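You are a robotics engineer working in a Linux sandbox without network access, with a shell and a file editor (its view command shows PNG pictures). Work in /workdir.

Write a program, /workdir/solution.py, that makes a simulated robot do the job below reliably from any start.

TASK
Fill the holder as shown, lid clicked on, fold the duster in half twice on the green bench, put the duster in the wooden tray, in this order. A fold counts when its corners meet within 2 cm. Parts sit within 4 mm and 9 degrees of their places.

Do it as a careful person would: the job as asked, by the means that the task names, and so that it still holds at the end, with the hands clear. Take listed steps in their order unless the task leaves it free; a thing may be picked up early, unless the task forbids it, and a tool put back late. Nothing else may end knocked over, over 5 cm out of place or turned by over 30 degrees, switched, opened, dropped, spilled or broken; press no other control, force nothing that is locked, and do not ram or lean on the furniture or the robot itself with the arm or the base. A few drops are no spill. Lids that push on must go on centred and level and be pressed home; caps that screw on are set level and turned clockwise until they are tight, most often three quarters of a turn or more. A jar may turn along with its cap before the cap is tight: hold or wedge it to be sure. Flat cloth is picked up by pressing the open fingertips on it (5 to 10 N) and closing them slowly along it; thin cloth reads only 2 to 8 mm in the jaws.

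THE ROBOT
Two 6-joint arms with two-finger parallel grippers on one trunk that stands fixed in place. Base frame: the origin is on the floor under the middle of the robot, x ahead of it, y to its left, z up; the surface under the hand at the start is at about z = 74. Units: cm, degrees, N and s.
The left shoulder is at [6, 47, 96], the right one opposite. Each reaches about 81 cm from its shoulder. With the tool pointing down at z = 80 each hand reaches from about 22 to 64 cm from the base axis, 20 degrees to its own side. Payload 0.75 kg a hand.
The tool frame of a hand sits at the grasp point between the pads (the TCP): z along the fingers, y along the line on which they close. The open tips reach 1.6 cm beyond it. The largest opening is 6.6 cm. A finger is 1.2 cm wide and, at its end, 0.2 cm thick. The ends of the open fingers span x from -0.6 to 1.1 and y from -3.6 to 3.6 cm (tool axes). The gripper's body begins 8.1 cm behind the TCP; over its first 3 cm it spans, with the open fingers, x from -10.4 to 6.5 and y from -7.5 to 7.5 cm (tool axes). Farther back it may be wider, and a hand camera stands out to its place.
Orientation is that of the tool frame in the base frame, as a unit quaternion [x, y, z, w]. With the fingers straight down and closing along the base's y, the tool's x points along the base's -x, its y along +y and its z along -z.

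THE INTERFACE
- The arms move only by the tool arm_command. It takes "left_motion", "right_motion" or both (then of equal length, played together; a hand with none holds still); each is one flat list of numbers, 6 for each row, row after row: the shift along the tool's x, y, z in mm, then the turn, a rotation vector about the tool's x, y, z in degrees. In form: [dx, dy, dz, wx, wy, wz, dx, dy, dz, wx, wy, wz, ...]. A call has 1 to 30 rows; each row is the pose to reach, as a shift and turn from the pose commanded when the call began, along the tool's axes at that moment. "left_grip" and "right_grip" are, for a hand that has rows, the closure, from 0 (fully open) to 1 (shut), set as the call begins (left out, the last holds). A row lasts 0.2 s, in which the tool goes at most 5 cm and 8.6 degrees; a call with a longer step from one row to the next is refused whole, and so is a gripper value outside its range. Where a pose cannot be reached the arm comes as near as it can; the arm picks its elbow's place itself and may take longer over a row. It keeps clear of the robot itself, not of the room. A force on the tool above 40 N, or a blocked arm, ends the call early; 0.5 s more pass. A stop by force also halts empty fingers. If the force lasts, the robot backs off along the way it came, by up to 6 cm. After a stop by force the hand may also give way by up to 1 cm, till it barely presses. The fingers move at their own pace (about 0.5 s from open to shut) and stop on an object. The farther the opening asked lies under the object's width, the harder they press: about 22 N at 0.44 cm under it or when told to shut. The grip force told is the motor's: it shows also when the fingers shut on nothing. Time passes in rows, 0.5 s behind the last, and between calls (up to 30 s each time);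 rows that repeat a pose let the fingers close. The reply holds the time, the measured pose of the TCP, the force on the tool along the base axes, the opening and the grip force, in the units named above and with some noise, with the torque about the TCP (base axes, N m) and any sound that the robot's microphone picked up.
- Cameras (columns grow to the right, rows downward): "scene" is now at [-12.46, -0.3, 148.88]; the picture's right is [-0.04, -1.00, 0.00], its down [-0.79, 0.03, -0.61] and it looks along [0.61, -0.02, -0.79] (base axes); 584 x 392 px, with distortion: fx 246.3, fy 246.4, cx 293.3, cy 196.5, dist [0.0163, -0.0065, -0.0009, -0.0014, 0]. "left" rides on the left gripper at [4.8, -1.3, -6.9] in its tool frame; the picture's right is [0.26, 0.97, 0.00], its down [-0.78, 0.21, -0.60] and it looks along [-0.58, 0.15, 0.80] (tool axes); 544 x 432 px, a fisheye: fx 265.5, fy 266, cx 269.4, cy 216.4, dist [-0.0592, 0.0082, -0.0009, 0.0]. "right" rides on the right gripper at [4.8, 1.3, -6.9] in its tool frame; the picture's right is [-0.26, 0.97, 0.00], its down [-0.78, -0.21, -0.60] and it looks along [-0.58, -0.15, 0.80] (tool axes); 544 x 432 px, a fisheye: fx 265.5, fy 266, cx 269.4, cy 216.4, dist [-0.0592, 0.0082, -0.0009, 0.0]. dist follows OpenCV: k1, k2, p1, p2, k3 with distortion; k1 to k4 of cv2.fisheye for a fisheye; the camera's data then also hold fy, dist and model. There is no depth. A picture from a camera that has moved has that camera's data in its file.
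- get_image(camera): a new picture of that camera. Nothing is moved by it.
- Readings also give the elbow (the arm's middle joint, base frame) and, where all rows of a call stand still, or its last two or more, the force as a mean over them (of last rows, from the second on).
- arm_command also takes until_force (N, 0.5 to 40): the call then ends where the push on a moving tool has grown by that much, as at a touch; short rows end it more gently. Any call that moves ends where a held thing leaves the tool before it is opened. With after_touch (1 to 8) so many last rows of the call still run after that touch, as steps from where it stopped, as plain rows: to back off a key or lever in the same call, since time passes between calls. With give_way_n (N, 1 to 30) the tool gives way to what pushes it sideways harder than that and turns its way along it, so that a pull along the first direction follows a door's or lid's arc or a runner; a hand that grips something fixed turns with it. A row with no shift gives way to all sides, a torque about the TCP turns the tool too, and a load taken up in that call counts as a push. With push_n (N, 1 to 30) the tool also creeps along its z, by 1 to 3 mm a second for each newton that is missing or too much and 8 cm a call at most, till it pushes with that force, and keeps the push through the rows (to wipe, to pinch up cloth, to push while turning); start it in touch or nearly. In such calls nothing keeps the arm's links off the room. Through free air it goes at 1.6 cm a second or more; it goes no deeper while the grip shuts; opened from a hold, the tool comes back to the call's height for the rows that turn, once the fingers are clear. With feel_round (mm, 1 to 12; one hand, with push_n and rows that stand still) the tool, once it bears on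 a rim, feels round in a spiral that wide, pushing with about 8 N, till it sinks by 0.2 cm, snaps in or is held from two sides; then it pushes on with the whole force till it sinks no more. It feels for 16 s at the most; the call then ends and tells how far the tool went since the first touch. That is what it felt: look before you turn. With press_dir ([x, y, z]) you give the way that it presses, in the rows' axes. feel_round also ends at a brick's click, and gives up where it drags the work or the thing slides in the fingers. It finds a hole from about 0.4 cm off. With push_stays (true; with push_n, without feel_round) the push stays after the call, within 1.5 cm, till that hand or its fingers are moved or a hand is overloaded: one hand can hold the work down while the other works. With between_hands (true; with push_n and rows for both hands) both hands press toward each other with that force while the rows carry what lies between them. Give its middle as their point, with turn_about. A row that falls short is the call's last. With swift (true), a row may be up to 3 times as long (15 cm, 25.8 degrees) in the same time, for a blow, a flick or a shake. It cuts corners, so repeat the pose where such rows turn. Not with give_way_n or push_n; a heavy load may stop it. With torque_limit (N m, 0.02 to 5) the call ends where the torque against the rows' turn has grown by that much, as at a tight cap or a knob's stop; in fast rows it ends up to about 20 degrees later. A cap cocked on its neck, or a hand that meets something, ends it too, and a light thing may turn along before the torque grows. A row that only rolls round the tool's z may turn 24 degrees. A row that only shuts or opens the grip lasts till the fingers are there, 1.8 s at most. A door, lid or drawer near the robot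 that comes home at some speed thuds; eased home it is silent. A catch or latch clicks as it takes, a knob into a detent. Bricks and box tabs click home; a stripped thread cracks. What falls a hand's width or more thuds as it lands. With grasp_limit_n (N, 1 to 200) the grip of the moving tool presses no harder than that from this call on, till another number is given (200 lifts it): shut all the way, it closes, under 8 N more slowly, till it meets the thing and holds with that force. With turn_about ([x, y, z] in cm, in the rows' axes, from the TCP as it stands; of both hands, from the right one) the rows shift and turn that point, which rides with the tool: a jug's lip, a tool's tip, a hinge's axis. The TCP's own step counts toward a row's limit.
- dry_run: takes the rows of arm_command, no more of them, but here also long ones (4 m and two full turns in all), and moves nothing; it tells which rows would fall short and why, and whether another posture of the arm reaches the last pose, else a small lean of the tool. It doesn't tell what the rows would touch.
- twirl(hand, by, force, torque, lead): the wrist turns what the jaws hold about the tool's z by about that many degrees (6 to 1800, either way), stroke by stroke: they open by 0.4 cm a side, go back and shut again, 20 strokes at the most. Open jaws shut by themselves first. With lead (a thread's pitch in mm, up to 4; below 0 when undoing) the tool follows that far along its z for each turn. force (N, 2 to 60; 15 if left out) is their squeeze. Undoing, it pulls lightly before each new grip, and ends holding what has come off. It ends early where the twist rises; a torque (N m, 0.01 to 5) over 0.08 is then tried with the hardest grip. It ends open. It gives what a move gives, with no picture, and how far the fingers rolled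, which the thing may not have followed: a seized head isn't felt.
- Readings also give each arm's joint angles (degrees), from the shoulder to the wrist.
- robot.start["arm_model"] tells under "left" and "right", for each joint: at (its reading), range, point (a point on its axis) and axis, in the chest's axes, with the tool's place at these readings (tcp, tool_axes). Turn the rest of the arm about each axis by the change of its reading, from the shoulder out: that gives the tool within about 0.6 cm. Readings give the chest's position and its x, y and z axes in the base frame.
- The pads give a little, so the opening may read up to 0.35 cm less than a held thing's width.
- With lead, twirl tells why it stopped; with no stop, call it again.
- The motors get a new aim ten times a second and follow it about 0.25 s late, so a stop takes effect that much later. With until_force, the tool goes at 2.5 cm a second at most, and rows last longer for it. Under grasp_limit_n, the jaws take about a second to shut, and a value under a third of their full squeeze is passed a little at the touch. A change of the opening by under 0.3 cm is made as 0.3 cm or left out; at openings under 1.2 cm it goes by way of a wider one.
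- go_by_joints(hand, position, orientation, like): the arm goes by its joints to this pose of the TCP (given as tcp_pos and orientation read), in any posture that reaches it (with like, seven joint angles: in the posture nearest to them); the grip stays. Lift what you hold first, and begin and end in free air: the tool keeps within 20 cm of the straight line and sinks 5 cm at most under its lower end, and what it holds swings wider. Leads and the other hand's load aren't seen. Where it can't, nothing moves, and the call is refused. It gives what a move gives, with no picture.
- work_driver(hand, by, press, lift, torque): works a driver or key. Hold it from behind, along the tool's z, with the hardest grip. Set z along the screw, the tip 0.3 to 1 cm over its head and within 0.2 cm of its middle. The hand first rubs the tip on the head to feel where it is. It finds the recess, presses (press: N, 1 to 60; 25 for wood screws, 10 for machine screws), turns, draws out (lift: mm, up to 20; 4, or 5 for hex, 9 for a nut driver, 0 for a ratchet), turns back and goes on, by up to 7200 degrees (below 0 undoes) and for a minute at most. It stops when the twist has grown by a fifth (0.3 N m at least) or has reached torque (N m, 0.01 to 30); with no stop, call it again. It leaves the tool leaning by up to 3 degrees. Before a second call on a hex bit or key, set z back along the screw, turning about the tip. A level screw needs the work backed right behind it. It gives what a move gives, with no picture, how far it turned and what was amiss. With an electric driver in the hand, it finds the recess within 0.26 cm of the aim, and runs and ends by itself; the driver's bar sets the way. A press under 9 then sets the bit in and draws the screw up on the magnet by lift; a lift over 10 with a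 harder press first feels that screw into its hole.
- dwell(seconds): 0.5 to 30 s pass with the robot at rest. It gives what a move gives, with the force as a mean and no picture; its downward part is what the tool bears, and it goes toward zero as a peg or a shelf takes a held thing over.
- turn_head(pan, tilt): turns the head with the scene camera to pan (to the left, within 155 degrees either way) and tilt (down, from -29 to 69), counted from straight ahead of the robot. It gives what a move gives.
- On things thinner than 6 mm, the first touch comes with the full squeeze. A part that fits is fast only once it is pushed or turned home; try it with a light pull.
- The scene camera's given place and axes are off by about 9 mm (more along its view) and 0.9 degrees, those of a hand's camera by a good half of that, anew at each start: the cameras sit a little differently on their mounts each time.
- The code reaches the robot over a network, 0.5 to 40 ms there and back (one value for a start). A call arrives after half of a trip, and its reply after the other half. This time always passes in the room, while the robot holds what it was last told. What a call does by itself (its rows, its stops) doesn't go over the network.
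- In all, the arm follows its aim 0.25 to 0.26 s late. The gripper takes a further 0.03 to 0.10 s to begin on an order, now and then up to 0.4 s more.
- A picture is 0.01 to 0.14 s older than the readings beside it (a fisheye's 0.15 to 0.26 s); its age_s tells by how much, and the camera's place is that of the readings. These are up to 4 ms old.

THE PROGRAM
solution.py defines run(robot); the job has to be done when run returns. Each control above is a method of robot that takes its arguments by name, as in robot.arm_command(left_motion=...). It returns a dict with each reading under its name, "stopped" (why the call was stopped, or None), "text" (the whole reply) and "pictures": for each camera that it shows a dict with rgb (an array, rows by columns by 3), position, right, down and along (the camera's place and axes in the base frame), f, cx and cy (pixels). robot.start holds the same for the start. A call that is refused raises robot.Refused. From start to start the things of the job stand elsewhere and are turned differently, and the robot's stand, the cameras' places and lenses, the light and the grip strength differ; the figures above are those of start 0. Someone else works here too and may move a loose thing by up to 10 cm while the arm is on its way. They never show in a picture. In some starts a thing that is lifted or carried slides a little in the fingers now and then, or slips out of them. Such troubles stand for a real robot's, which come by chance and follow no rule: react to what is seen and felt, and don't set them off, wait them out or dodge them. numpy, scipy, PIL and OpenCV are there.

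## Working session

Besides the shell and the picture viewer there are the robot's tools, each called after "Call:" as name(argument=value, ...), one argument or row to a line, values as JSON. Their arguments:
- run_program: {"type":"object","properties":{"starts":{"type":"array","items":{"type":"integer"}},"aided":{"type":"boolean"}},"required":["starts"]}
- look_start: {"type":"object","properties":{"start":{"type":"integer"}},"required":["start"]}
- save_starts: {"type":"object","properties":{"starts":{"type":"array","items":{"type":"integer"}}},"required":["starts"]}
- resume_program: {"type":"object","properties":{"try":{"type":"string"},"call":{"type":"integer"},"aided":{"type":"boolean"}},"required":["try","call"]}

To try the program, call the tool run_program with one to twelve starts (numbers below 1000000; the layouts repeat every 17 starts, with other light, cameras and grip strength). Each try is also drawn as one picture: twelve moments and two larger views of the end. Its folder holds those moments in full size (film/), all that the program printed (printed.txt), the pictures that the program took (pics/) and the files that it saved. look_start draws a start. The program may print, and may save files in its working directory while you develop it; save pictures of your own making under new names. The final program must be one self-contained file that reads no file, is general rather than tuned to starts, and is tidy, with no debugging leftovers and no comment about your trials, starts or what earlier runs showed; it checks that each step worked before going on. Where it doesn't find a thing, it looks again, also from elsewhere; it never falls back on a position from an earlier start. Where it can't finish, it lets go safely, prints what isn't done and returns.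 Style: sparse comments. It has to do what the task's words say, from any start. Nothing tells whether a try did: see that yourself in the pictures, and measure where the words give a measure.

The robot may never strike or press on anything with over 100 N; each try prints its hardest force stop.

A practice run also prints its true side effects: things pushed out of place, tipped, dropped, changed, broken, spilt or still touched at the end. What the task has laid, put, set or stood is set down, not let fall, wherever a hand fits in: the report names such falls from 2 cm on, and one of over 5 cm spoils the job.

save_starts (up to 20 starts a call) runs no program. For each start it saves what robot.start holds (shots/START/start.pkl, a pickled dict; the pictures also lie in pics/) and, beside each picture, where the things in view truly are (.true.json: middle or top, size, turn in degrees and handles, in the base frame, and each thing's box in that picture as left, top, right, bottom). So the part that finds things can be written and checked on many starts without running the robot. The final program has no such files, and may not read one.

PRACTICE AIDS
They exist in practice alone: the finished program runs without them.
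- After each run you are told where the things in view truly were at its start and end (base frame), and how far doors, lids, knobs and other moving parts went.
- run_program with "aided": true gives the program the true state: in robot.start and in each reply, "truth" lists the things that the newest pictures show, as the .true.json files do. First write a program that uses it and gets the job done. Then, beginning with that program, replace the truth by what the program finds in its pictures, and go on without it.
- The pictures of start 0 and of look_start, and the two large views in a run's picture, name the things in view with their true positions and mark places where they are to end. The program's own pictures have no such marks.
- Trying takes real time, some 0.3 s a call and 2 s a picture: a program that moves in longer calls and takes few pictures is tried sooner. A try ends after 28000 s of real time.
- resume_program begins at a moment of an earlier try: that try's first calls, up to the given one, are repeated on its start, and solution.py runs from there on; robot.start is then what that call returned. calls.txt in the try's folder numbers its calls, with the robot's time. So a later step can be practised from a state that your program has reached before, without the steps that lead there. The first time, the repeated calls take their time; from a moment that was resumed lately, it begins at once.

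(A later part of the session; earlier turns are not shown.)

View /workdir/pics/a.png

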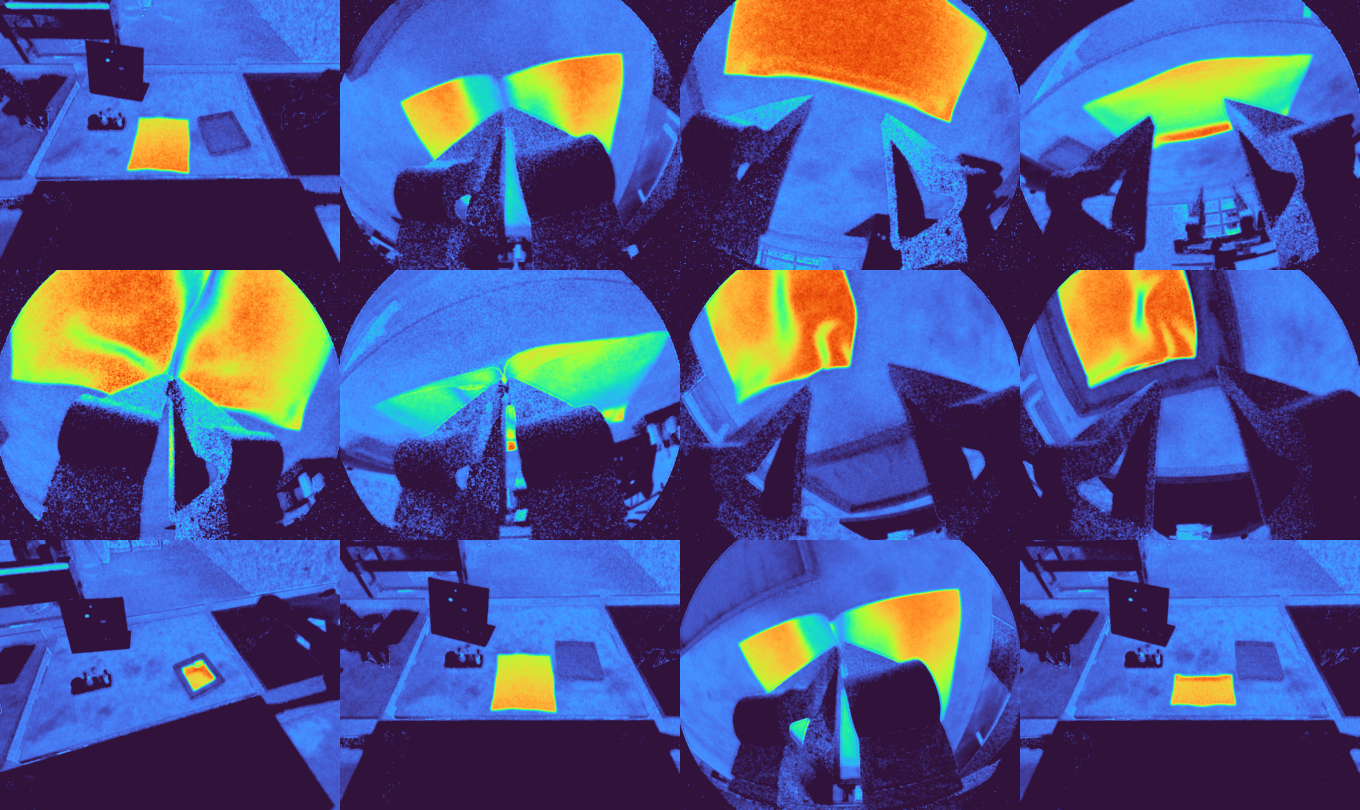

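```bash
cd /workdir && ls && wc -l src/*.py && cat src/cloth.py && cat src/fold.py
```

```text
anchor.py
ba.py
camlib.py
colstat.py
crops.py
dbg.sh
errfit.py
fric.py
grip.py
kin.py
last.sh
lib.py
mk.sh
mont.py
mx.sh
pics
prof.py
runs
shots
show.py
solution.py
src
start0
states
t1.py
t10.py
t11.py
t12.py
t13.py
t14.py
t15.py
t16.py
t17.py
t18.py
t19.py
t2.py
t20.py
t21.py
t22.py
t23.py
t24.py
t25.py
t26.py
t27.py
t28.py
t29.py
t3.py
t30.py
t31.py
t32.py
t33.py
t34.py
t35.py
t36.py
t4.py
t5.py
t6.py
t7.py
t8.py
t9.py
tab.py
tri.py
   216 src/cell.py
    53 src/cloth.py
   293 src/core.py
    88 src/dev.py
    25 src/e1.py
    16 src/e10.py
    33 src/e11.py
    29 src/e12.py
    51 src/e13.py
    55 src/e14.py
    21 src/e14_.py
    68 src/e15.py
    34 src/e15_.py
    75 src/e16.py
    13 src/e16_.py
    23 src/e2.py
    24 src/e3.py
    24 src/e4.py
    43 src/e5.py
    39 src/e6.py
     9 src/e7.py
     7 src/e8.py
    16 src/e9.py
   288 src/fill.py
   312 src/fold.py
   223 src/fold_old.py
    17 src/main.py
   101 src/survey.py
    19 src/t_all.py
    78 src/t_c.py
    21 src/t_cal.py
    40 src/t_cloth1.py
    16 src/t_fill.py
    17 src/t_hand.py
    24 src/t_model.py
    22 src/t_mot.py
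    62 src/tow_t.py
   522 src/vision.py
  3017 total


# ---------------------------------------------------------------- the duster

FINGERTIP = np.array([0.3, 0.0, TIP])
STIFFNESS = 700.0


class Outline:
    """The duster's border as one view shows it, taken as lying at the height z."""

    def __init__(self, view, z=BENCH + 0.15):
        spacing = 0.125 if view.arm else 0.25
        xs, ys = np.arange(12, 90, spacing), np.arange(-72, 42, spacing)
        grid = np.dstack([*np.meshgrid(xs, ys), np.full((len(ys), len(xs)), z)])
        pixels = view.project(grid)
        seen, tones = view.sees(pixels), sample(view.tones, pixels)
        sure = seen & (sample(view.likeness("yellow"), pixels) > 0.5) & (tones[..., 1] > 0.45)
        if sure.sum() * spacing ** 2 < 40:
            raise Setback("the duster is not to be seen")
        own = np.median(tones[sure], 0)
        mask = seen & (tones[..., 1] > 0.35 * own[1]) & (tones[..., 0] < own[0] + 0.12)
        mask = cv2.morphologyEx(mask.astype(np.uint8), cv2.MORPH_OPEN, np.ones((3, 3), np.uint8))
        count, labels = cv2.connectedComponents(mask)
        typical = sure & (np.abs(tones[..., 1] - own[1]) < 0.3 * own[1])
        votes, sizes = (np.bincount(labels[where], minlength=count) for where in (typical & (mask > 0), mask > 0))
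        mask = ((votes > 0.4 * sizes) & (votes > (0.03 if view.arm else 0.99) * votes.max()))[labels].astype(np.uint8)
        columns, rows = np.vstack(cv2.findContours(mask, cv2.RETR_EXTERNAL, cv2.CHAIN_APPROX_NONE)[0])[:, 0].T
        self.points = grid[rows, columns] * (1, 1, 0) + BENCH * UP
        self.clear = cv2.erode(seen.astype(np.uint8), np.ones((7, 7), np.uint8))[rows, columns] > 0
        self.area = mask.sum() * spacing ** 2
        centre, _, angle = cv2.minAreaRect(self.points[:, :2].astype(np.float32))
        local = standing(*centre, wrap(angle, 90)).inverse()(self.points)
        # Near left, near right, far right, far left.
        self.corners = self.points[[np.argmax(local @ (x, y, 0)) for x, y in ((-1, 1), (-1, -1), (1, -1), (1, 1))]]

    def corner(self, guess, way, reach=5.0):
        """The border's farthest point along way, near guess; None where it is hidden."""
        near = np.flatnonzero(np.linalg.norm(self.points - guess, axis=1) < reach)
        if len(near):
            best = near[np.argmax(self.points[near] @ way)]
            if self.clear[best] and np.linalg.norm(self.points[best] - guess) < reach - 0.3:
                return self.points[best]

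    def crossing(self, origin, way, width=1.5):
        """Where a ray from a point inside leaves the border; None where that is hidden."""
        rays = self.points - origin
        near = self.clear & (np.abs(np.cross(rays, way)[:, 2]) < width) & (rays @ way > 0)
        return origin + way * np.median((rays @ way)[near]) if near.any() else None


def fingertips(spot, R):
    return Pose(spot - R @ FINGERTIP, R)


PINCH = 4.5
INSET = 2.3
# The fold line's way down, in lengths of what hangs from it: shallow, so that the layers stay taut.
LAYING = np.array([[-0.44, 0, 1.05], [-0.44, 0, 0.88], [0.09, 0, 0.41], [0.61, 0, 0.146], [0.79, 0, 0.117], [0.9, 0, 0.04]])


def crease_between(left, right):
    """The frame of a fold line: midway between the spots, its y toward the left hand's."""
    return standing(*(left + right)[:2] / 2, heading(left - right) - 90)


def pinch_spots(edges, first=3.0):
    a, b = (edge.mean(0) for edge in edges)
    return np.array([a + first * unit(b - a), b + 3.0 * unit(a - b)])


def extents(corners):
    """The outline's length ahead and across."""
    sides = np.linalg.norm(corners - np.roll(corners, 1, 0), axis=1)
    return sides[::2].mean(), sides[1::2].mean()


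class Folder:
    def __init__(self, cell):
        self.cell, self.rig = cell, cell.rig
        self.left, self.right = self.arms = cell.rig.arms
        self.hand = hand_points(PINCH)
        self.side = self.view = self.packet = None
        self.slant, self.horn = 0.0, -1

    # ------------------------------------------------------------ planning

    def is_free(self, frame, xs, ys):
        """Whether this rectangle lies on the bench, clear of what stands there."""
        spots = frame(lattice(xs, ys, [0.0], 1.0))
        bench = sample(self.view.likeness("green yellow straw"), self.view.project(spots))
        near = spots[:, 0] < spots[:, 0].min() + 4
        return (bench[near] > 0.3).mean() > 0.97 and self.cell.clearance([Pose(1.5 * UP)], spots) > 0.8

    def grips(self, arm, spot, frames, yaws, *without):
        """Ways to hold the fingertips at spot that the arm can keep through the frames, the most upright first."""
        body = self.hand[self.hand[:, 2] < -6]
        for lean, yaw in itertools.product((0, 10, -10, 18, -18, 25, -25, 32, -32, 38, -38, 44, -44), yaws):
            tool = fingertips(spot, downward(yaw, lean))
            poses = [frame @ tool for frame in frames]
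            if tool(body)[:, 2].min() > 1.3 and arm.spans(poses) and \
                    all(self.cell.clearance([pose], self.hand, *without) > 1.3 for pose in poses) and arm.keeps_to(poses):
                yield tool

    def stations(self, crease, landing):
        """The frames that the fold line passes from the bench up, round and down again."""
        length = self.side / 2
        way = [landing @ Pose(length * step) for step in LAYING]
        top = crease.shifted(4 * unit((way[0].p - crease.p) * (1, 1, 0))).at_height(way[0].p[2])
        return [crease, crease.shifted(6 * UP), top] + [top.toward(way[0], share) for share in (0.25, 0.5, 0.75)] + way

    def plan_hands(self, spots, frames):
        """Tool poses at two spots that keep the hands within reach and clear of each other through the frames."""
        options = [self.grips(*row) for row in zip(self.arms, frames[0].inverse()(spots), [frames] * 2, ((-90, 90), (90, -90)))]
        firsts = [next(choices, None) for choices in options]
        if not all(firsts):
            return None
        options = [[first, *itertools.islice(choices, 8)] for first, choices in zip(firsts, options)]
        for pair in sorted(itertools.product(*options), key=lambda pair: sum(tool.R[2, 2] for tool in pair)):
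            if cKDTree(pair[0](self.hand)).query(pair[1](self.hand), distance_upper_bound=3.0)[0].min() > 3.0:
                return {arm: frames[0] @ tool for arm, tool in zip(self.arms, pair)}

    def plan_fold(self, spots, landing):
        return self.plan_hands(spots, self.stations(crease_between(*spots), landing))

    def plan_second(self, near, far, horns=(-1, 1)):
        """For a strip with these long edges: the side that its spine ends on, the landing and the hands."""
        spots, quarter = pinch_spots([near, far], 0.5), self.side / 4
        for horn in horns:
            if not self.plan_hands(spots[::-horn], [crease_between(*spots[::-horn])]):
                continue
            for landing in (standing(near.mean(0)[0] + dx, y) for dx in (0, 2) for y in (5 * horn, 8 * horn, 2 * horn, -horn)):
                if self.is_free(landing, (-2, 2 * quarter + 1), (-quarter - 1, quarter + 1)):
                    hands = self.plan_fold(spots[::-horn], landing)
                    if hands and self.plan_tow(landing @ Pose(quarter * AHEAD), horn * LEFT * (quarter - 2) + (quarter - 1.5) * AHEAD):
                        return horn, landing, hands

    def landings(self):
        """Places for the first fold that leave the second one within reach."""
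        half = self.side / 2
        places = sorted(itertools.product(np.arange(25, 44, 1.5), np.arange(-13, 13, 1.5)), key=lambda p: np.hypot(p[0] - 29.5, p[1] + 5))
        free = [standing(*p) for p in places if self.is_free(standing(*p), (-2, half + 1), (-half - 0.5, half + 0.5))]
        for horn, landing in itertools.product((-1, 1), free):
            # The strip never lands quite where it is meant to.
            strips = [[landing([[dx, half + dy, 0], [dx, dy - half, 0]]) + slip * AHEAD for dx in (0.5, half)] for slip, dy in ((1, -horn), (-0.5, 0))]
            if all(self.plan_second(*strip, (horn,)) for strip in strips):
                yield landing

    def plan_first(self, corners):
        """How far the duster must be drawn in first, the landing and the hands."""
        landings = list(itertools.islice(self.landings(), 3))
        print("landings", [l.p[:2] for l in landings])
        for shift in [0 * AHEAD] + [turn([0, 0, way]) @ AHEAD * far for far in (3, 6, 9, 12) for way in (180, 155, 205, 135, 225)]:
            moved = corners + shift
            border = np.linspace(moved, np.roll(moved, 1, 0), 20).reshape(-1, 3)
            if shift.any() and (self.cell.clearance([Pose(3 * UP)], border) < 0.5 or not self.is_free(standing(*moved[:2].mean(0)[:2]), (1, 3), (-5, 5))):
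                continue
            for landing in landings:
                hands = self.plan_fold(pinch_spots([moved[[0, 3]], moved[[1, 2]]]), landing)
                if hands:
                    return shift, landing, hands
        raise Trouble("the duster lies where the hands can't fold it")

    def plan_tow(self, packet, spot):
        """Tool poses that draw the packet into the tray by a spot on it; it follows like a trailer on its axle."""
        tray = self.cell.tray
        axle = standing(*(-0.16 * (self.side / 2) ** 2 * spot / (spot @ spot))[:2], heading(spot), 0)
        start, t = packet @ axle, np.linspace(0, 1, 25)[:, None]
        goals = [tray.pose @ Pose(R=turn([0, 0, yaw])) @ axle for yaw in range(0, 360, 90)]
        far = np.linalg.norm(goals[0].p - start.p)
        for goal in sorted(goals, key=lambda g: abs(wrap(heading(g.R[:, 0]) - heading(g.p - start.p if far > 12 else start.R[:, 0]))))[:2]:
            handle = min(8.0, 0.3 * np.linalg.norm(goal.p - start.p))
            knots = np.array([start.p, start.p + handle * start.R[:, 0], goal.p - handle * goal.R[:, 0], goal.p])
            curve = np.hstack([(1 - t) ** 3, 3 * t * (1 - t) ** 2, 3 * t * t * (1 - t), t ** 3]) @ knots
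            ways = np.hstack([(1 - t) ** 2, 2 * t * (1 - t), t * t]) @ np.diff(knots, axis=0)
            frames = [standing(*p[:2], heading(way)) @ axle.inverse() for p, way in zip(curve, ways)]
            outside = np.minimum.accumulate([tray.depth_outside(tray.pose.inverse()(frame(spot) + 1.5 * UP)) for frame in frames])
            rises = np.minimum(np.interp(outside, [1, 8], [7, 1.2]), np.interp(np.linalg.norm(curve - goal.p, axis=1), [0, 7], [1.5, 7]))
            frames = [packet] + [frame.shifted(rise * UP) for frame, rise in zip(frames, rises)]
            for tool in self.grips(self.right, spot, frames, (90, -90), tray):
                points = tray.pose.inverse()(np.concatenate([(frame @ tool)(hand_points(3.3)) for frame in frames]))
                if (np.abs(np.abs(points[points[:, 2] < tray.height + 0.8, :2]).max(1) - tray.half[0] + 0.35) > 1.0).all():
                    return frames, tool

    # ------------------------------------------------------------ handling

    def bear(self, arm, tool, force=7.0):
        """Sets both fingertips on the cloth evenly and presses with the shoulder and elbow, which keeps them level."""
        rig = self.rig
        rig.go(arm, tool.shifted(1.2 * UP), within=0.2)
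        if arm.pose.gap(tool)[0] > 2.5:
            raise Setback(f"the {arm.side} hand can't get to the duster")
        goal, trim, extra = tool.shifted(0.2 * UP), np.zeros(6), 1.0
        for attempt in range(7):
            q = arm.posture(goal, arm.q)
            if q is None:
                break
            pose, axes, points = arm.chain(q)
            lever = -np.cross(axes, pose.p - points)[:, 2]
            slack = DEAD_BAND * np.clip(lever / 8, -1, 1)
            lifted = arm.joint_path([goal.shifted(0.3 * UP)], q)[0] - slack
            load = extra * (lever * force / STIFFNESS + slack)
            rig.aim(arm, [lifted + trim] * (2 if attempt else 0) + [q + share * load + trim for share in (0.5, 0.8, 1, 1, 1)])
            tilt = np.degrees(np.arcsin(arm.pose.R[2, 1]))
            if 0.6 * force < arm.force[2] < 1.6 * force and abs(tilt) < 0.22:
                break
            goal = goal.at_height(arm.pose.p[2])
            extra += 0.2 * (int(arm.force[2] < 0.6 * force) - int(arm.force[2] > 1.6 * force))
            gain = np.cross(axes, tool.R[:, 1])[:, 2] * (0, 0, 0, 1, 1, 0)
            trim -= 0.8 * tilt * gain / (gain @ gain)
        print('   bear', attempt, arm.pose.p - tool.p, 'tilt', tilt, 'F', arm.force)

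    def sides(self, outline, middle, across):
        ends = [outline.crossing(middle, way) for way in (-across, across)]
        if any(end is None for end in ends):
            raise Setback("the duster's sides are not to be seen")
        return np.array(ends)

    def aim_at(self, arm, edge, inward, inset, depth, aside):
        """The spot inset from an edge that lies midway between the borders on both sides, taken at that depth."""
        outline = Outline(self.cell.look(arm))
        across = np.cross(UP, inward)
        ends = self.sides(outline, edge.mean(0) + depth * inward, across)
        rim = outline.crossing(ends.mean(0) + aside * LEFT, -inward, 2.5)
        if rim is None:
            raise Setback("the duster's edge is not to be seen")
        print(" ", arm.side, "ends", np.ravel(ends)[[0, 1, 3, 4]], np.linalg.norm(ends[1] - ends[0]), "spot", (rim + inset * inward)[:2])
        return rim + inset * inward

    def hover(self, tools):
        """Brings the hands over the duster, the second from its own side."""
        first, second = self.arms
        self.rig.grip(self.arms, PINCH)
        self.cell.travel(first, tools[first], floor=84)
        self.cell.travel(second, tools[second].shifted(-10 * LEFT), floor=84)
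        self.rig.go(second, tools[second])

    def withdraw(self):
        self.rig.together({arm: [arm.pose.shifted(8 * UP), arm.pose.shifted(10 * UP + 7 * unit(arm.shoulder * (0, 1, 0)))] for arm in self.arms})
        self.cell.park(*self.arms)

    def draw(self, edge, inward, shift):
        """Slides the duster by pressing both hands on it behind an edge; tells whether they could reach."""
        across = unit(np.cross(UP, inward))
        across *= np.sign(across[1])
        for depth in (5, 7, 9, 11):
            spots = edge.mean(0) + depth * inward + np.outer((10, -10), across)
            frame = crease_between(*spots)
            hands = self.plan_hands(spots, [frame, frame.shifted(shift), frame.shifted(shift + 10 * UP), frame.shifted(8 * UP)])
            if hands:
                self.hover({arm: tool.shifted(8 * UP) for arm, tool in hands.items()})
                self.rig.together({arm: [tool.shifted(1.5 * UP)] for arm, tool in hands.items()})
                for arm, tool in hands.items():
                    self.bear(arm, tool, 5.0)
                self.rig.together({arm: [arm.pose.shifted(shift * share - 0.4 * UP) for share in (0.1, 1)] for arm in self.arms}, step=0.7, pressing=True)
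                SNAP(self, "drawn %s %s" % (self.left.force, self.right.force), ())
                self.withdraw()
                return True

    def halves(self, crease):
        out = []
        for arm in self.arms:
            try:
                outline = Outline(self.cell.look(arm))
                tip = arm.pose(FINGERTIP) * (1, 1, 0) + BENCH * UP
                inward = unit((crease.p - tip) * (1, 1, 0))
                out.append(np.abs((self.sides(outline, tip + 1.5 * inward, crease.R[:, 0]) - tip) @ crease.R[:, 0]))
            except Setback as e:
                out.append(str(e))
        print("  halves", out)

    def fold(self, edges, landing, hands, insets):
        """Pinches the fold line at both ends, lifts till the halves hang together and lays them down."""
        rig = self.rig
        spots = [hands[arm](FINGERTIP) for arm in self.arms]
        self.hover({arm: hands[arm] @ Pose(-11 * UP) for arm in self.arms})
        inwards = [unit(spots[1] - spots[0]), unit(spots[0] - spots[1])]
        spots = [self.aim_at(*row, *how) for *row, how in zip(self.arms, edges, inwards, insets)]
        crease = crease_between(*spots)
        tools = {arm: fingertips(spot, hands[arm].R) for arm, spot in zip(self.arms, spots)}
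        rig.together({arm: [tool @ Pose(-2.5 * UP)] for arm, tool in tools.items()})
        for arm in self.arms:
            self.bear(arm, tools[arm])
        rig.grip(self.arms, 0, grasp_limit_n=30)
        SNAP(self, "pinched", ())
        hands = {arm: crease.inverse() @ tool for arm, tool in tools.items()}
        frames = self.stations(crease, landing)

        def carry(frames):
            reply = rig.together({arm: [frame @ hands[arm] for frame in frames] for arm in self.arms})
            if reply["stopped"] or min(arm.width for arm in self.arms) < 0.08:
                raise Setback("the duster is not in both hands")

        carry([crease.shifted(2 * UP)])
        self.halves(crease)
        carry([crease.shifted(6 * UP)])
        self.halves(crease)
        carry(frames[1:-5])
        SNAP(self, "hanging", ())
        carry(frames[-5:])
        rig.grip(self.arms, 3.3)
        self.withdraw()

    def survey(self):
        self.view = self.cell.look()
        outline = Outline(self.view)
        SNAP(self, "outline %s area %.0f ext %.1f %.1f\n    true" % (outline.corners[:, :2].round(1).tolist(), outline.area, *extents(outline.corners)), ())
        return outline.corners

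    def fold_first(self):
        self.rig.call("turn_head", pan=0, tilt=52)
        for attempt in range(4):
            corners = self.survey()
            self.side = self.side or np.mean(extents(corners)) + 0.4
            shift, landing, hands = self.plan_first(corners)
            print("plan", shift, landing.p, DESC(hands))
            if not shift.any():
                return self.fold([corners[[0, 3]], corners[[1, 2]]], landing, hands, [(INSET, 2.5, 0)] * 2)
            if not self.draw(corners[:2], unit(corners[3] - corners[0]), shift + unit(shift)):
                break
        raise Trouble("the duster can't be drawn within reach")

    def fold_second(self):
        corners = self.survey()
        plan = self.plan_second(corners[:2], corners[2:])
        if not plan:
            raise Trouble("the folded duster lies where the hands can't fold it again")
        self.horn, landing, hands = plan
        print("plan", self.horn, landing.p, DESC(hands))
        # At the open edge only the lower layer, which juts out, is pinched; the upper one rides on it.
        self.fold([corners[:2], corners[2:]][::-self.horn], landing, hands, [(1.2, 2.0, -0.35), (INSET, 6.5, -0.1)][::-self.horn])
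        self.packet = landing @ Pose(self.side / 4 * AHEAD)

    def stow(self):
        cell, rig, arm = self.cell, self.rig, self.right
        corners = self.survey()
        sides = corners[[3, 2]] - corners[[0, 1]]
        yaw = heading(sides.sum(0) + np.cross(corners[0] + corners[3] - corners[1] - corners[2], UP))
        packet = standing(*corners.mean(0)[:2], heading(self.packet.R[:, 0]) + wrap(yaw - heading(self.packet.R[:, 0]), 90))
        way = packet.R @ (1, self.horn, 0)
        corner = corners[np.argmax(corners @ way)]
        offset = np.array([0.5, -2.0 * self.horn, 0])
        plan = self.plan_tow(packet, packet.inverse()(corner) + offset)
        if not plan:
            raise Trouble("the folded duster lies where the hand can't draw it into the tray")
        rig.grip(arm, PINCH)
        cell.travel(arm, (packet @ plan[1]) @ Pose(-8 * UP), floor=82)
        seen = Outline(cell.look(arm), BENCH + 1.0).corner(corner, way)
        print("corner", corner, seen, DESC({arm: packet @ plan[1]}))
        if seen is None:
            raise Setback("the duster's corner is not to be seen")
        tool = fingertips(seen + packet.R @ offset + 0.4 * UP, packet.R @ plan[1].R)
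        rig.go(arm, tool.shifted(4 * UP), tool, step=1.2, within=0.15)
        rig.grip(arm, 0, grasp_limit_n=30)
        SNAP(self, "horn", ("right",))
        frames, tool = self.plan_tow(packet, packet.inverse()(seen) + offset) or plan
        reply = rig.go(arm, *[frame @ tool for frame in frames[1:]], step=2.0)
        SNAP(self, "towed", ())
        rig.grip(arm, 3.3)
        rig.go(arm, arm.pose.shifted(10 * UP))
        cell.look(arm)
        cell.park(arm)
        rig.call("turn_head", pan=-25, tilt=48)
        corners = self.survey()
        print("in tray", cell.tray.pose.inverse()(corners)[:, :2].round(1).tolist())
```

```bash
cd /workdir && cat src/core.py && cat src/main.py && cat src/dev.py && cat src/t_all.py src/t_c.py; cat mk.sh mx.sh dbg.sh last.sh
```

```text
"""Fills the polish holder, folds the duster twice and lays it in the tray (cm, degrees, N)."""
import itertools

import cv2
import numpy as np
from scipy.spatial import cKDTree
from scipy.spatial.transform import Rotation

BENCH = 74.0
AHEAD, LEFT, UP = np.eye(3)
OPEN = 6.6
TIP = 1.65


class Trouble(Exception):
    """A step that could not be done."""


class Setback(Trouble):
    """A step that went wrong and is worth another try."""


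# ---------------------------------------------------------------- geometry

def turn(vector):
    return cv2.Rodrigues(np.radians(np.asarray(vector, float)))[0]


def turn_of(matrix):
    return Rotation.from_matrix(matrix).as_rotvec(degrees=True)


def unit(v):
    v = np.asarray(v, float)
    return v / (np.linalg.norm(v, axis=-1, keepdims=True) + 1e-12)


def heading(v):
    return float(np.degrees(np.arctan2(v[1], v[0])))


def wrap(angle, period=360.0):
    return (angle + period / 2) % period - period / 2


class Pose:
    def __init__(self, p=(0, 0, 0), R=None):
        self.p = np.array(p, float)
        self.R = np.eye(3) if R is None else np.array(R, float)

    def __matmul__(self, other):
        return Pose(self(other.p), self.R @ other.R)

    def __call__(self, points):
        return np.asarray(points, float) @ self.R.T + self.p

    def inverse(self):
        return Pose(-self.R.T @ self.p, self.R.T)

    def shifted(self, shift):
        return Pose(self.p + shift, self.R)

    def at_height(self, z):
        return Pose([self.p[0], self.p[1], z], self.R)

    def nudged(self, x):
        return Pose(self.p + x[:3], turn(x[3:6]) @ self.R)

    def toward(self, other, share):
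        spin = turn_of(other.R @ self.R.T)
        return Pose(self.p + share * (other.p - self.p), turn(share * spin) @ self.R)

    def gap(self, other):
        return np.linalg.norm(other.p - self.p), np.linalg.norm(turn_of(other.R @ self.R.T))


def standing(x, y, yaw=0.0, z=BENCH):
    return Pose([x, y, z], turn([0, 0, yaw]))


def downward(yaw=0.0, lean=0.0):
    """Tool axes with the fingers down, the camera facing yaw and the tips swung that way by lean."""
    return turn([0, 0, yaw]) @ turn([0, -lean, 0]) @ np.diag([-1.0, 1.0, -1.0])


def line(a, b, step=3.0):
    far, spin = a.gap(b)
    n = int(max(1, np.ceil(far / step), np.ceil(spin / 5.5)))
    return [a.toward(b, (i + 1) / n) for i in range(n)]


# ---------------------------------------------------------------- arms

JOINTS = [0, 1, 3, 4, 5, 6]
DEAD_BAND = np.array([0.27, 0.63, 0.38, 0.04, 0.04, 0.28])
SAG = np.array([0.0, -0.27, 0.0, 0.0, 0.0, 0.0])


class Arm:
    """Kinematics of one arm, with the joint and camera offsets that calibration finds."""

    def __init__(self, start, side):
        model = start["arm_model"][side]
        chest = Pose(start["chest position"], np.array(start["chest axes"]).T)
        self.side = side
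        self.zero = np.array(model["at"])[JOINTS]
        self.limits = np.array(model["range"])[JOINTS]
        self.points = chest(np.array(model["point"])[JOINTS])
        self.axes = unit(np.array(model["axis"])[JOINTS] @ chest.R.T)
        tool_axes = Rotation.from_matrix(np.array(model["tool_axes"]).T).as_matrix()
        self.tool = chest @ Pose(model["tcp"], tool_axes)
        self.shoulder = self.points[1]
        self.wrist = self.tool.inverse()(self.points[4])
        self.span = np.linalg.norm(np.diff(self.points[[1, 2, 4]], axis=0), axis=1).sum()
        self.offsets = np.zeros(6)
        self.lag = np.zeros(6)
        self.read(start)
        self.mount = self.forward(self.q).inverse() @ camera_pose(start["pictures"][side])
        self.eye = self.mount

    def read(self, reply):
        side = self.side
        told = Pose(reply[side + "_tcp_pos"], Rotation.from_quat(reply[side + "_orientation"]).as_matrix())
        self.q = self.solve(told, np.array(reply[side + "_joint angles"])[JOINTS])[0]
        self.width = reply[side + "_width"]
        self.force = np.array(reply.get(side + "_mean force", reply[side + "_wrist_force"]))

    def chain(self, q):
        frame, axes, points = Pose(), [], []
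        for axis, point, angle in zip(self.axes, self.points, q - self.zero):
            axes.append(frame.R @ axis)
            points.append(frame(point))
            R = turn(axis * angle)
            frame = frame @ Pose(point - R @ point, R)
        return frame @ self.tool, np.array(axes), np.array(points)

    def forward(self, q):
        return self.chain(q)[0]

    def solve(self, goal, q):
        q = np.array(q, float)
        for _ in range(40):
            pose, axes, points = self.chain(q)
            J = np.c_[np.cross(axes, pose.p - points), 10 * axes].T
            error = np.r_[goal.p - pose.p, 10 * np.radians(turn_of(goal.R @ pose.R.T))]
            if np.abs(error).max() < 2e-3:
                return q, True
            step = np.degrees(np.linalg.solve(J.T @ J + 0.02 * np.eye(6), J.T @ error))
            q += step * min(1.0, 20.0 / np.abs(step).max())
        return q, False

    @property
    def pose(self):
        return self.forward(self.q + self.offsets)

    def posture(self, pose, seed=None, easy=False):
        """Joint readings that put the tool at pose, or None; easy leaves room for corrections."""
        if not self.spans([pose], 0.0):
            return None
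        if seed is None:
            waist = heading(pose.p - self.shoulder) - heading(self.tool.p - self.shoulder)
            seed = np.array([self.zero[0] + waist * self.axes[0][2], 25, 85, 0, 70, 0.0])
            seed[5] = wrap(turn_of(self.forward(seed).R.T @ pose.R)[2] * (self.axes[5] @ self.tool.R[:, 2]))
        q, found = self.solve(pose, seed + self.offsets)
        q = q - self.offsets
        spare = np.array([8, 4, 8, 12, 12, 12]) if easy else 1.5
        inside = (q > self.limits[:, 0] + spare).all() and (q < self.limits[:, 1] - spare).all()
        return q if found and inside and q[2] > (26 if easy else 9) and q[4] > (18 if easy else 8) else None

    def spans(self, poses, spare=0.75):
        return all(np.linalg.norm(pose(self.wrist) - self.shoulder) < self.span - spare for pose in poses)

    def keeps_to(self, poses):
        """Whether the arm can go through the poses without changing its posture."""
        q = None
        for pose in poses:
            q = self.posture(pose, q)
            if q is None or np.abs(q - self.limits.mean(1))[-1] > np.ptp(self.limits[-1]) / 2 - 10:
                return False
        return True

    def joint_path(self, poses, q=None):
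        path, q = [], self.q if q is None else q
        for pose in poses:
            q = self.posture(pose, q)
            if q is None:
                raise Trouble(f"the {self.side} hand can't reach {pose.p.round(1)}")
            path.append(q)
        return path

    def rows(self, path, settle):
        """Rows that lead each joint by its dead band, so that the tool itself follows the path."""
        last, lead, aims = self.q, np.zeros(6), []
        for q in path:
            lead = np.where(np.abs(q - last) > 0.02, np.sign(q - last) * DEAD_BAND, lead)
            aims.append(q + lead)
            last = q
        if settle:
            aims += [aims[-1], aims[-1], last]
        return self.aiming(aims)

    def aiming(self, aims):
        base = self.forward(self.q + self.lag + SAG).inverse()
        steps = [base @ self.forward(aim + SAG) for aim in aims]
        self.aim = aims[-1]
        return [float(v) for s in steps for v in np.r_[10 * s.p, turn_of(s.R)]]


def camera_pose(picture):
    axes = np.array([picture["right"], picture["down"], picture["along"]]).T
    return Pose(picture["position"], Rotation.from_matrix(axes).as_matrix())


class Rig:
    def __init__(self, robot):
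        self.robot = robot
        self.left, self.right = Arm(robot.start, "left"), Arm(robot.start, "right")
        self.arms = (self.left, self.right)
        self.heard = ""

    def call(self, control, **arguments):
        try:
            reply = getattr(self.robot, control)(**arguments)
        except self.robot.Refused as refusal:
            raise Trouble(f"{control} was refused: {refusal}")
        for arm in self.arms:
            arm.read(reply)
        self.heard += str(reply.get("heard") or "")
        return reply

    def play(self, paths, settle=True, pressing=False, **options):
        """Runs joint paths of equal length; pressing keeps what the arms fell short as their lag."""
        count = len(next(iter(paths.values())))
        for first in range(0, count, 26):
            final = first + 26 >= count
            motions = {arm.side + "_motion": arm.rows(path[first:first + 26], settle and final)
                       for arm, path in paths.items()}
            before = {arm: arm.q for arm in paths}
            reply = self.call("arm_command", **motions, **options)
            for arm, path in paths.items():
                if reply["stopped"]:
                    arm.lag = np.clip(arm.q - before[arm], -DEAD_BAND, DEAD_BAND)
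                elif pressing or not (settle and final):
                    arm.lag = arm.aim - arm.q
                else:
                    arm.lag = np.clip(0.4 * (arm.aim - arm.q), -0.2, 0.2)
            if reply["stopped"]:
                break
        return reply

    def aim(self, arm, aims):
        """Gives the motors these angles as they are, to press with."""
        reply = self.call("arm_command", **{arm.side + "_motion": arm.aiming(aims)})
        arm.lag = np.zeros(6) if reply["stopped"] else arm.aim - arm.q
        return reply

    def follow(self, arm, poses, step=3.0, **options):
        path, last = [], arm.pose
        for pose in poses:
            path += line(last, pose, step)
            last = pose
        return self.play({arm: arm.joint_path(path)}, **options)

    def together(self, goals, step=1.5, **options):
        """Moves the hands through their lists of poses in step with each other."""
        paths = {arm: [arm.pose] for arm in goals}
        for poses in zip(*goals.values()):
            n = max(len(line(path[-1], pose, step)) for path, pose in zip(paths.values(), poses))
            for path, pose in zip(paths.values(), poses):
                path += [path[-1].toward(pose, (i + 1) / n) for i in range(n)]
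        return self.play({arm: arm.joint_path(path[1:]) for arm, path in paths.items()}, **options)

    def go(self, arm, *poses, within=None, **options):
        before = arm.force
        reply = self.follow(arm, poses, **options)
        for _ in range(4 if within else 0):
            far, spin = arm.pose.gap(poses[-1])
            if reply["stopped"] or far + spin / 8 < within or np.linalg.norm(arm.force - before) > 8:
                break
            reply = self.follow(arm, poses[-1:])
        return reply

    def grip(self, arms, width, **options):
        for arm in [arms] if isinstance(arms, Arm) else arms:
            options.update({arm.side + "_motion": [0.0] * 6, arm.side + "_grip": float(np.clip(1 - width / OPEN, 0, 1))})
        return self.call("arm_command", **options)

    def push(self, arm, force, rows, **options):
        """Bears straight down with that force while the rows stand still."""
        down = [float(v) for v in -UP @ arm.pose.R]
        reply = self.call("arm_command", **{arm.side + "_motion": [0.0] * 6 * rows}, push_n=force, press_dir=down, **options)
        arm.lag = np.zeros(6)
        return reply


# ---------------------------------------------------------------- the job

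# Where a hand looks from: x, y and z from the landmark, yaw and lean.
RIGHT_AT_TRAY = [(-4, 0, 26, 0, -10), (-4, 10, 22, -40, 0), (-4, -10, 22, 40, 0), (0, 4, 20, -90, 0), (-16, 0, 16, 0, 15), (-4, 18, 16, -80, 20)]
RIGHT_AT_HOLDER = [(-8, -24, 16, 80, 25), (-16, -20, 18, 50, 25)]
LEFT_AT_HOLDER = OVERVIEW + [(-2, -4, 17, 80, 0), (-4, 4, 17, -60, 0)]
LEFT_AT_TRAY = [(-8, 30, 18, -80, 25)]


def prepare(cell):
    rig = cell.rig
    cell.take_stock()
    cell.calibrate(rig.right, (cell.tray, RIGHT_AT_TRAY), (cell.holder, RIGHT_AT_HOLDER))
    cell.park(rig.right)
    return cell.calibrate(rig.left, (cell.holder, LEFT_AT_HOLDER), (cell.tray, LEFT_AT_TRAY))[:len(LEFT_AT_HOLDER)]


# ---- development only
import pickle, time
STATE = ''
np.set_printoptions(precision=2, suppress=True, linewidth=200)


class Spy:
    def __init__(self, robot):
        self._r = robot; self.start = robot.start; self.Refused = robot.Refused
        self.state = None; self.log = []; self.truth = {}; self.n = 0; self.note(robot.start)

    def note(self, r):
        for t in r.get("truth") or []:
            self.truth[t["name"] + ("_top" if "top" in t else "")] = t

    def __getattr__(self, name):
        def f(**kw):
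            r = getattr(self._r, name)(**kw); self.n += 1
            self.note(r)
            self.log.append((name, kw, {k: v for k, v in r.items() if k != "text"}))
            extra = {k: v for k, v in r.items() if v is not None and not k.startswith(("stops so far", "stopped in", "left_", "right_", "chest", "head", "left j", "right j")) and k not in ("t", "text", "truth", "pictures", "taken")}
            if extra: print("   #%d" % self.n, str(extra).replace("the force on the tool changed by as much as was asked", "touch").split("; the commanded")[0].replace("{'stopped': ", ""), extra.get("heard", ""))
            return r
        return f

    def save(self):
        pickle.dump(dict(start=self.start, log=self.log, state=self.state), open("log.pkl", "wb"))


import builtins
def print(*a, **k):
    with open("debug.txt", "a") as f: builtins.print(*[round(float(x), 2) if isinstance(x, (float, np.floating)) else x for x in a], file=f)
    if a and str(a[0]).startswith(("TROUBLE", "Not done", "Done")): builtins.print(*a)


NAMES = {'tin': 'polish tin', 'lid': 'red lid', 'bottle': 'lemon oil bottle', 'brush': 'round wax brush', 'pale stick': 'pale filler stick', 'dark stick': 'dark filler stick'}


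def DEV(f, part):
    T = f.cell.robot.truth
    if NAMES[part.name] not in T or "green bench_top" not in T: return "#%d" % f.cell.robot.n
    t = T[NAMES[part.name]]; b = T["green bench_top"]["top"]
    x, y, _ = Holder.sockets.get(part.name, Holder.sockets["tin"])
    return "#%d true %s tilt %s" % (f.cell.robot.n, np.array(t["centre"]) - [b[0] - 10 + x, b[1] + 34 + y, 74 + part.height / 2], t.get("tilt"))


def dump_state(cell, name="state.pkl"):
    P = lambda p: None if p is None else (p.p, p.R)
    r = cell.rig.call("dwell", seconds=0.5)
    pickle.dump(dict(start=cell.robot.state["start"] if cell.robot.state else cell.robot.start, t=r["t"], key=r["left_tcp_pos"] + r["right_tcp_pos"], n=cell.robot.n, x=cell.survey.x,
                     arms=[(a.offsets, P(a.eye), a.lag) for a in cell.rig.arms],
                     bodies=[P(b.pose) for b in (cell.holder, cell.tray, cell.leaflet, *cell.parts)]), open(name, "wb"))
    builtins.print("state", name, cell.robot.n)


def load_state(spy, S=None):
    import glob
    now = spy.start
    if S is None and STATE: S = pickle.load(open("/workdir/states/%s.pkl" % STATE, "rb"))
    if S is None:
        all = [pickle.load(open(f, "rb")) for f in glob.glob("/workdir/states/*.pkl")]
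        S = min(all, key=lambda S: abs(S["t"] - now["t"]) + np.abs(np.array(S["key"]) - (now["left_tcp_pos"] + now["right_tcp_pos"])).sum())
    spy.start = S["start"]; spy.state = S
    cell = Cell(spy)
    cell.survey = Survey(cell.rig.arms); cell.survey.x = S["x"]
    for a, (o, e, lag) in zip(cell.rig.arms, S["arms"]):
        a.offsets, a.eye, a.lag = o, Pose(*e), lag
        a.read(now)
    for b, p in zip((cell.holder, cell.tray, cell.leaflet, *cell.parts), S["bodies"]):
        b.pose = p and Pose(*p)
    spy.start = now
    return cell


def SNAP(f, tag, cams):
    spy = f.cell.robot
    if "duster" not in spy.truth: return print(spy.n, tag)
    if not tag.startswith("outline"):
        for c in cams or ("scene",): spy.get_image(camera=c)
    d = spy.truth["duster"]; C = np.array(d["own_corners"]); D = np.linalg.norm(C[:, None] - C, axis=2)
    pairs = min((max(D[0, 3], D[1, 2]), max(D[0, 1], D[2, 3])))
    print(spy.n, tag, str(C.tolist()).replace(", 74.1]", "]").replace(", ", ","), "top", d["top_z"], "w", f.left.width, f.right.width, "pairs %.1f all %.1f" % (pairs, D.max()))


def DESC(hands):
    return [(round(heading(-t.R[:, 0])), round(np.degrees(np.arcsin(-t.R[2, 0])))) for t in hands.values()]


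def run(robot):
    spy = Spy(robot); t0 = time.time()
    try:
        cell = Cell(spy)
        views = prepare(cell)
        Filler(cell).fill(views)
        cell.park(cell.rig.left)
        dump_state(cell, 'filled.pkl'); print('time', time.time() - t0)
        f = Folder(cell)
        f.fold_first(); dump_state(cell, 'f1.pkl')
        f.fold_second(); dump_state(cell, 'f2.pkl')
        f.stow()
    except Trouble as e:
        print("TROUBLE", e)
    finally:
        print('time', time.time() - t0)
        spy.save()


class Lab:
    def __init__(self, robot):
        self.spy = Spy(robot); self.cell = load_state(self.spy); self.rig = self.cell.rig; self.L, self.R = self.rig.arms

    def snap(self, tag, cams=('scene',)):
        for c in cams: self.spy.get_image(camera=c)
        d = self.spy.truth['duster']; C = np.array(d['own_corners'])
        print(self.spy.n, tag, str(C.tolist()).replace(', 74.1]', ']'), d['top_z'], d['lies_open'], 'w', self.L.width, self.R.width)
        return C

    def outline(self):
        o = Outline(self.cell.look()); print(self.spy.n, 'outline', o.corners[:, :2].round(1).tolist(), o.area); self.snap('true', ())
        return o

    def reach(self, arm, spots, yaw):
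        for lean in (0, 10, 20, 30, 40, 50):
            for s in (1, -1):
                R = downward(yaw, s * lean)
                if all(arm.posture(fingertips(p, R), easy=True) is not None for p in spots): return R
        raise Trouble("no reach")

    def bear(self, arm, spot, R, force):
        rig = self.rig
        g = fingertips(np.array([spot[0], spot[1], BENCH]), R)
        rig.go(arm, g.shifted(1.2 * UP), within=0.2)
        goal, trim, extra = g.shifted(0.2 * UP), np.zeros(6), 1.0
        for i in range(6):
            q = arm.posture(goal, arm.q)
            pose, axes, pts = arm.chain(q)
            lever = np.cross(axes, pose.p - pts) @ -UP
            load = lever * force / STIFFNESS + DEAD_BAND * np.clip(lever / 8, -1, 1)
            lifted = arm.posture(goal.shifted(0.3 * UP), q) - DEAD_BAND * np.clip(lever / 8, -1, 1)
            rig.aim(arm, [lifted + trim] * (2 if i else 0) + [q + load * extra * s + trim for s in (0.5, 0.8, 1, 1, 1)])
            tilt = np.degrees(np.arcsin(arm.pose.R[2, 1] - R[2, 1]))
            print('   bear', arm.pose.p - g.p, 'tilt', tilt, 'F', arm.force, 'trim', trim[3:5])
            if arm.force[2] > 0.6 * force and arm.force[2] < 1.6 * force and abs(tilt) < 0.2: break
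            goal = goal.at_height(arm.pose.p[2])
            if arm.force[2] < 0.6 * force: extra += 0.2
            if arm.force[2] > 1.6 * force: extra -= 0.2
            gain = np.cross(axes, R[:, 1])[:, 2] * (0, 0, 0, 1, 1, 0)
            trim -= 0.8 * tilt * gain / (gain @ gain)
        return g

    def pinch(self, grips, opening=4.5, force=7, tag='', limit=30):
        rig = self.rig
        for arm, spot, R in grips:
            g = fingertips(np.array([spot[0], spot[1], BENCH]), R)
            rig.grip(arm, opening)
            self.cell.travel(arm, g.shifted(3 * UP), floor=0 if arm.pose.p[2] < 82 else 84)
            self.bear(arm, spot, R, force)
        arms = [g[0] for g in grips]
        self.snap('borne', [a.side for a in arms])
        rig.call('arm_command', grasp_limit_n=limit, **{a.side + '_motion': [0.] * 6 for a in arms}, **{a.side + '_grip': 1.0 for a in arms})
        for arm in arms: print(' shut', arm.pose(FINGERTIP), arm.force, arm.width, 'tilt', np.degrees(np.arcsin(arm.pose.R[2, 1])))
        self.snap('pinched' + tag, [a.side for a in arms])
        return all(arm.width > 0.1 for arm in arms)

    def move(self, goals, step=1.5, **o):
        """goals: {arm: [poses]}"""
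        paths = {a: [] for a in goals}; last = {a: a.pose for a in goals}
        for i in range(len(next(iter(goals.values())))):
            n = max(len(line(last[a], goals[a][i], step)) for a in goals)
            for a in goals:
                paths[a] += [last[a].toward(goals[a][i], (k + 1) / n) for k in range(n)]; last[a] = goals[a][i]
        return self.rig.play({a: a.joint_path(p) for a, p in paths.items()}, **o)


def run(robot):
    lab = Lab(robot)
    try:
        exp(lab, lab.L, lab.R, lab.rig)
    except Trouble as e:
        print("TROUBLE", e)
    finally:
        lab.spy.save()

cd /workdir/src; cat core.py vision.py survey.py cell.py fill.py cloth.py fold.py main.py dev.py $1.py > ../solution.py; cd ..; python -c "import solution"
cd /workdir/src; cat core.py vision.py survey.py cell.py fill.py cloth.py fold.py main.py dev.py t_c.py $1.py | sed "s/^STATE = ''/STATE = '$2'/" > ../solution.py; cd ..; python -c "import solution"
# dbg.sh run-prefix : cloth part and setbacks
for d in /workdir/runs/$1*; do echo "== $d"; awk '/^time/{f=1} f||/SETBACK|TROUBLE|^left|^right/' $d/debug.txt | cut -c1-${W:-190}; done
cd /workdir; d=$(ls -d runs/* | tail -1); cut -c1-${W:-200} $d/debug.txt; [ -n "$1" ] && python show.py $d "$@"; true
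```

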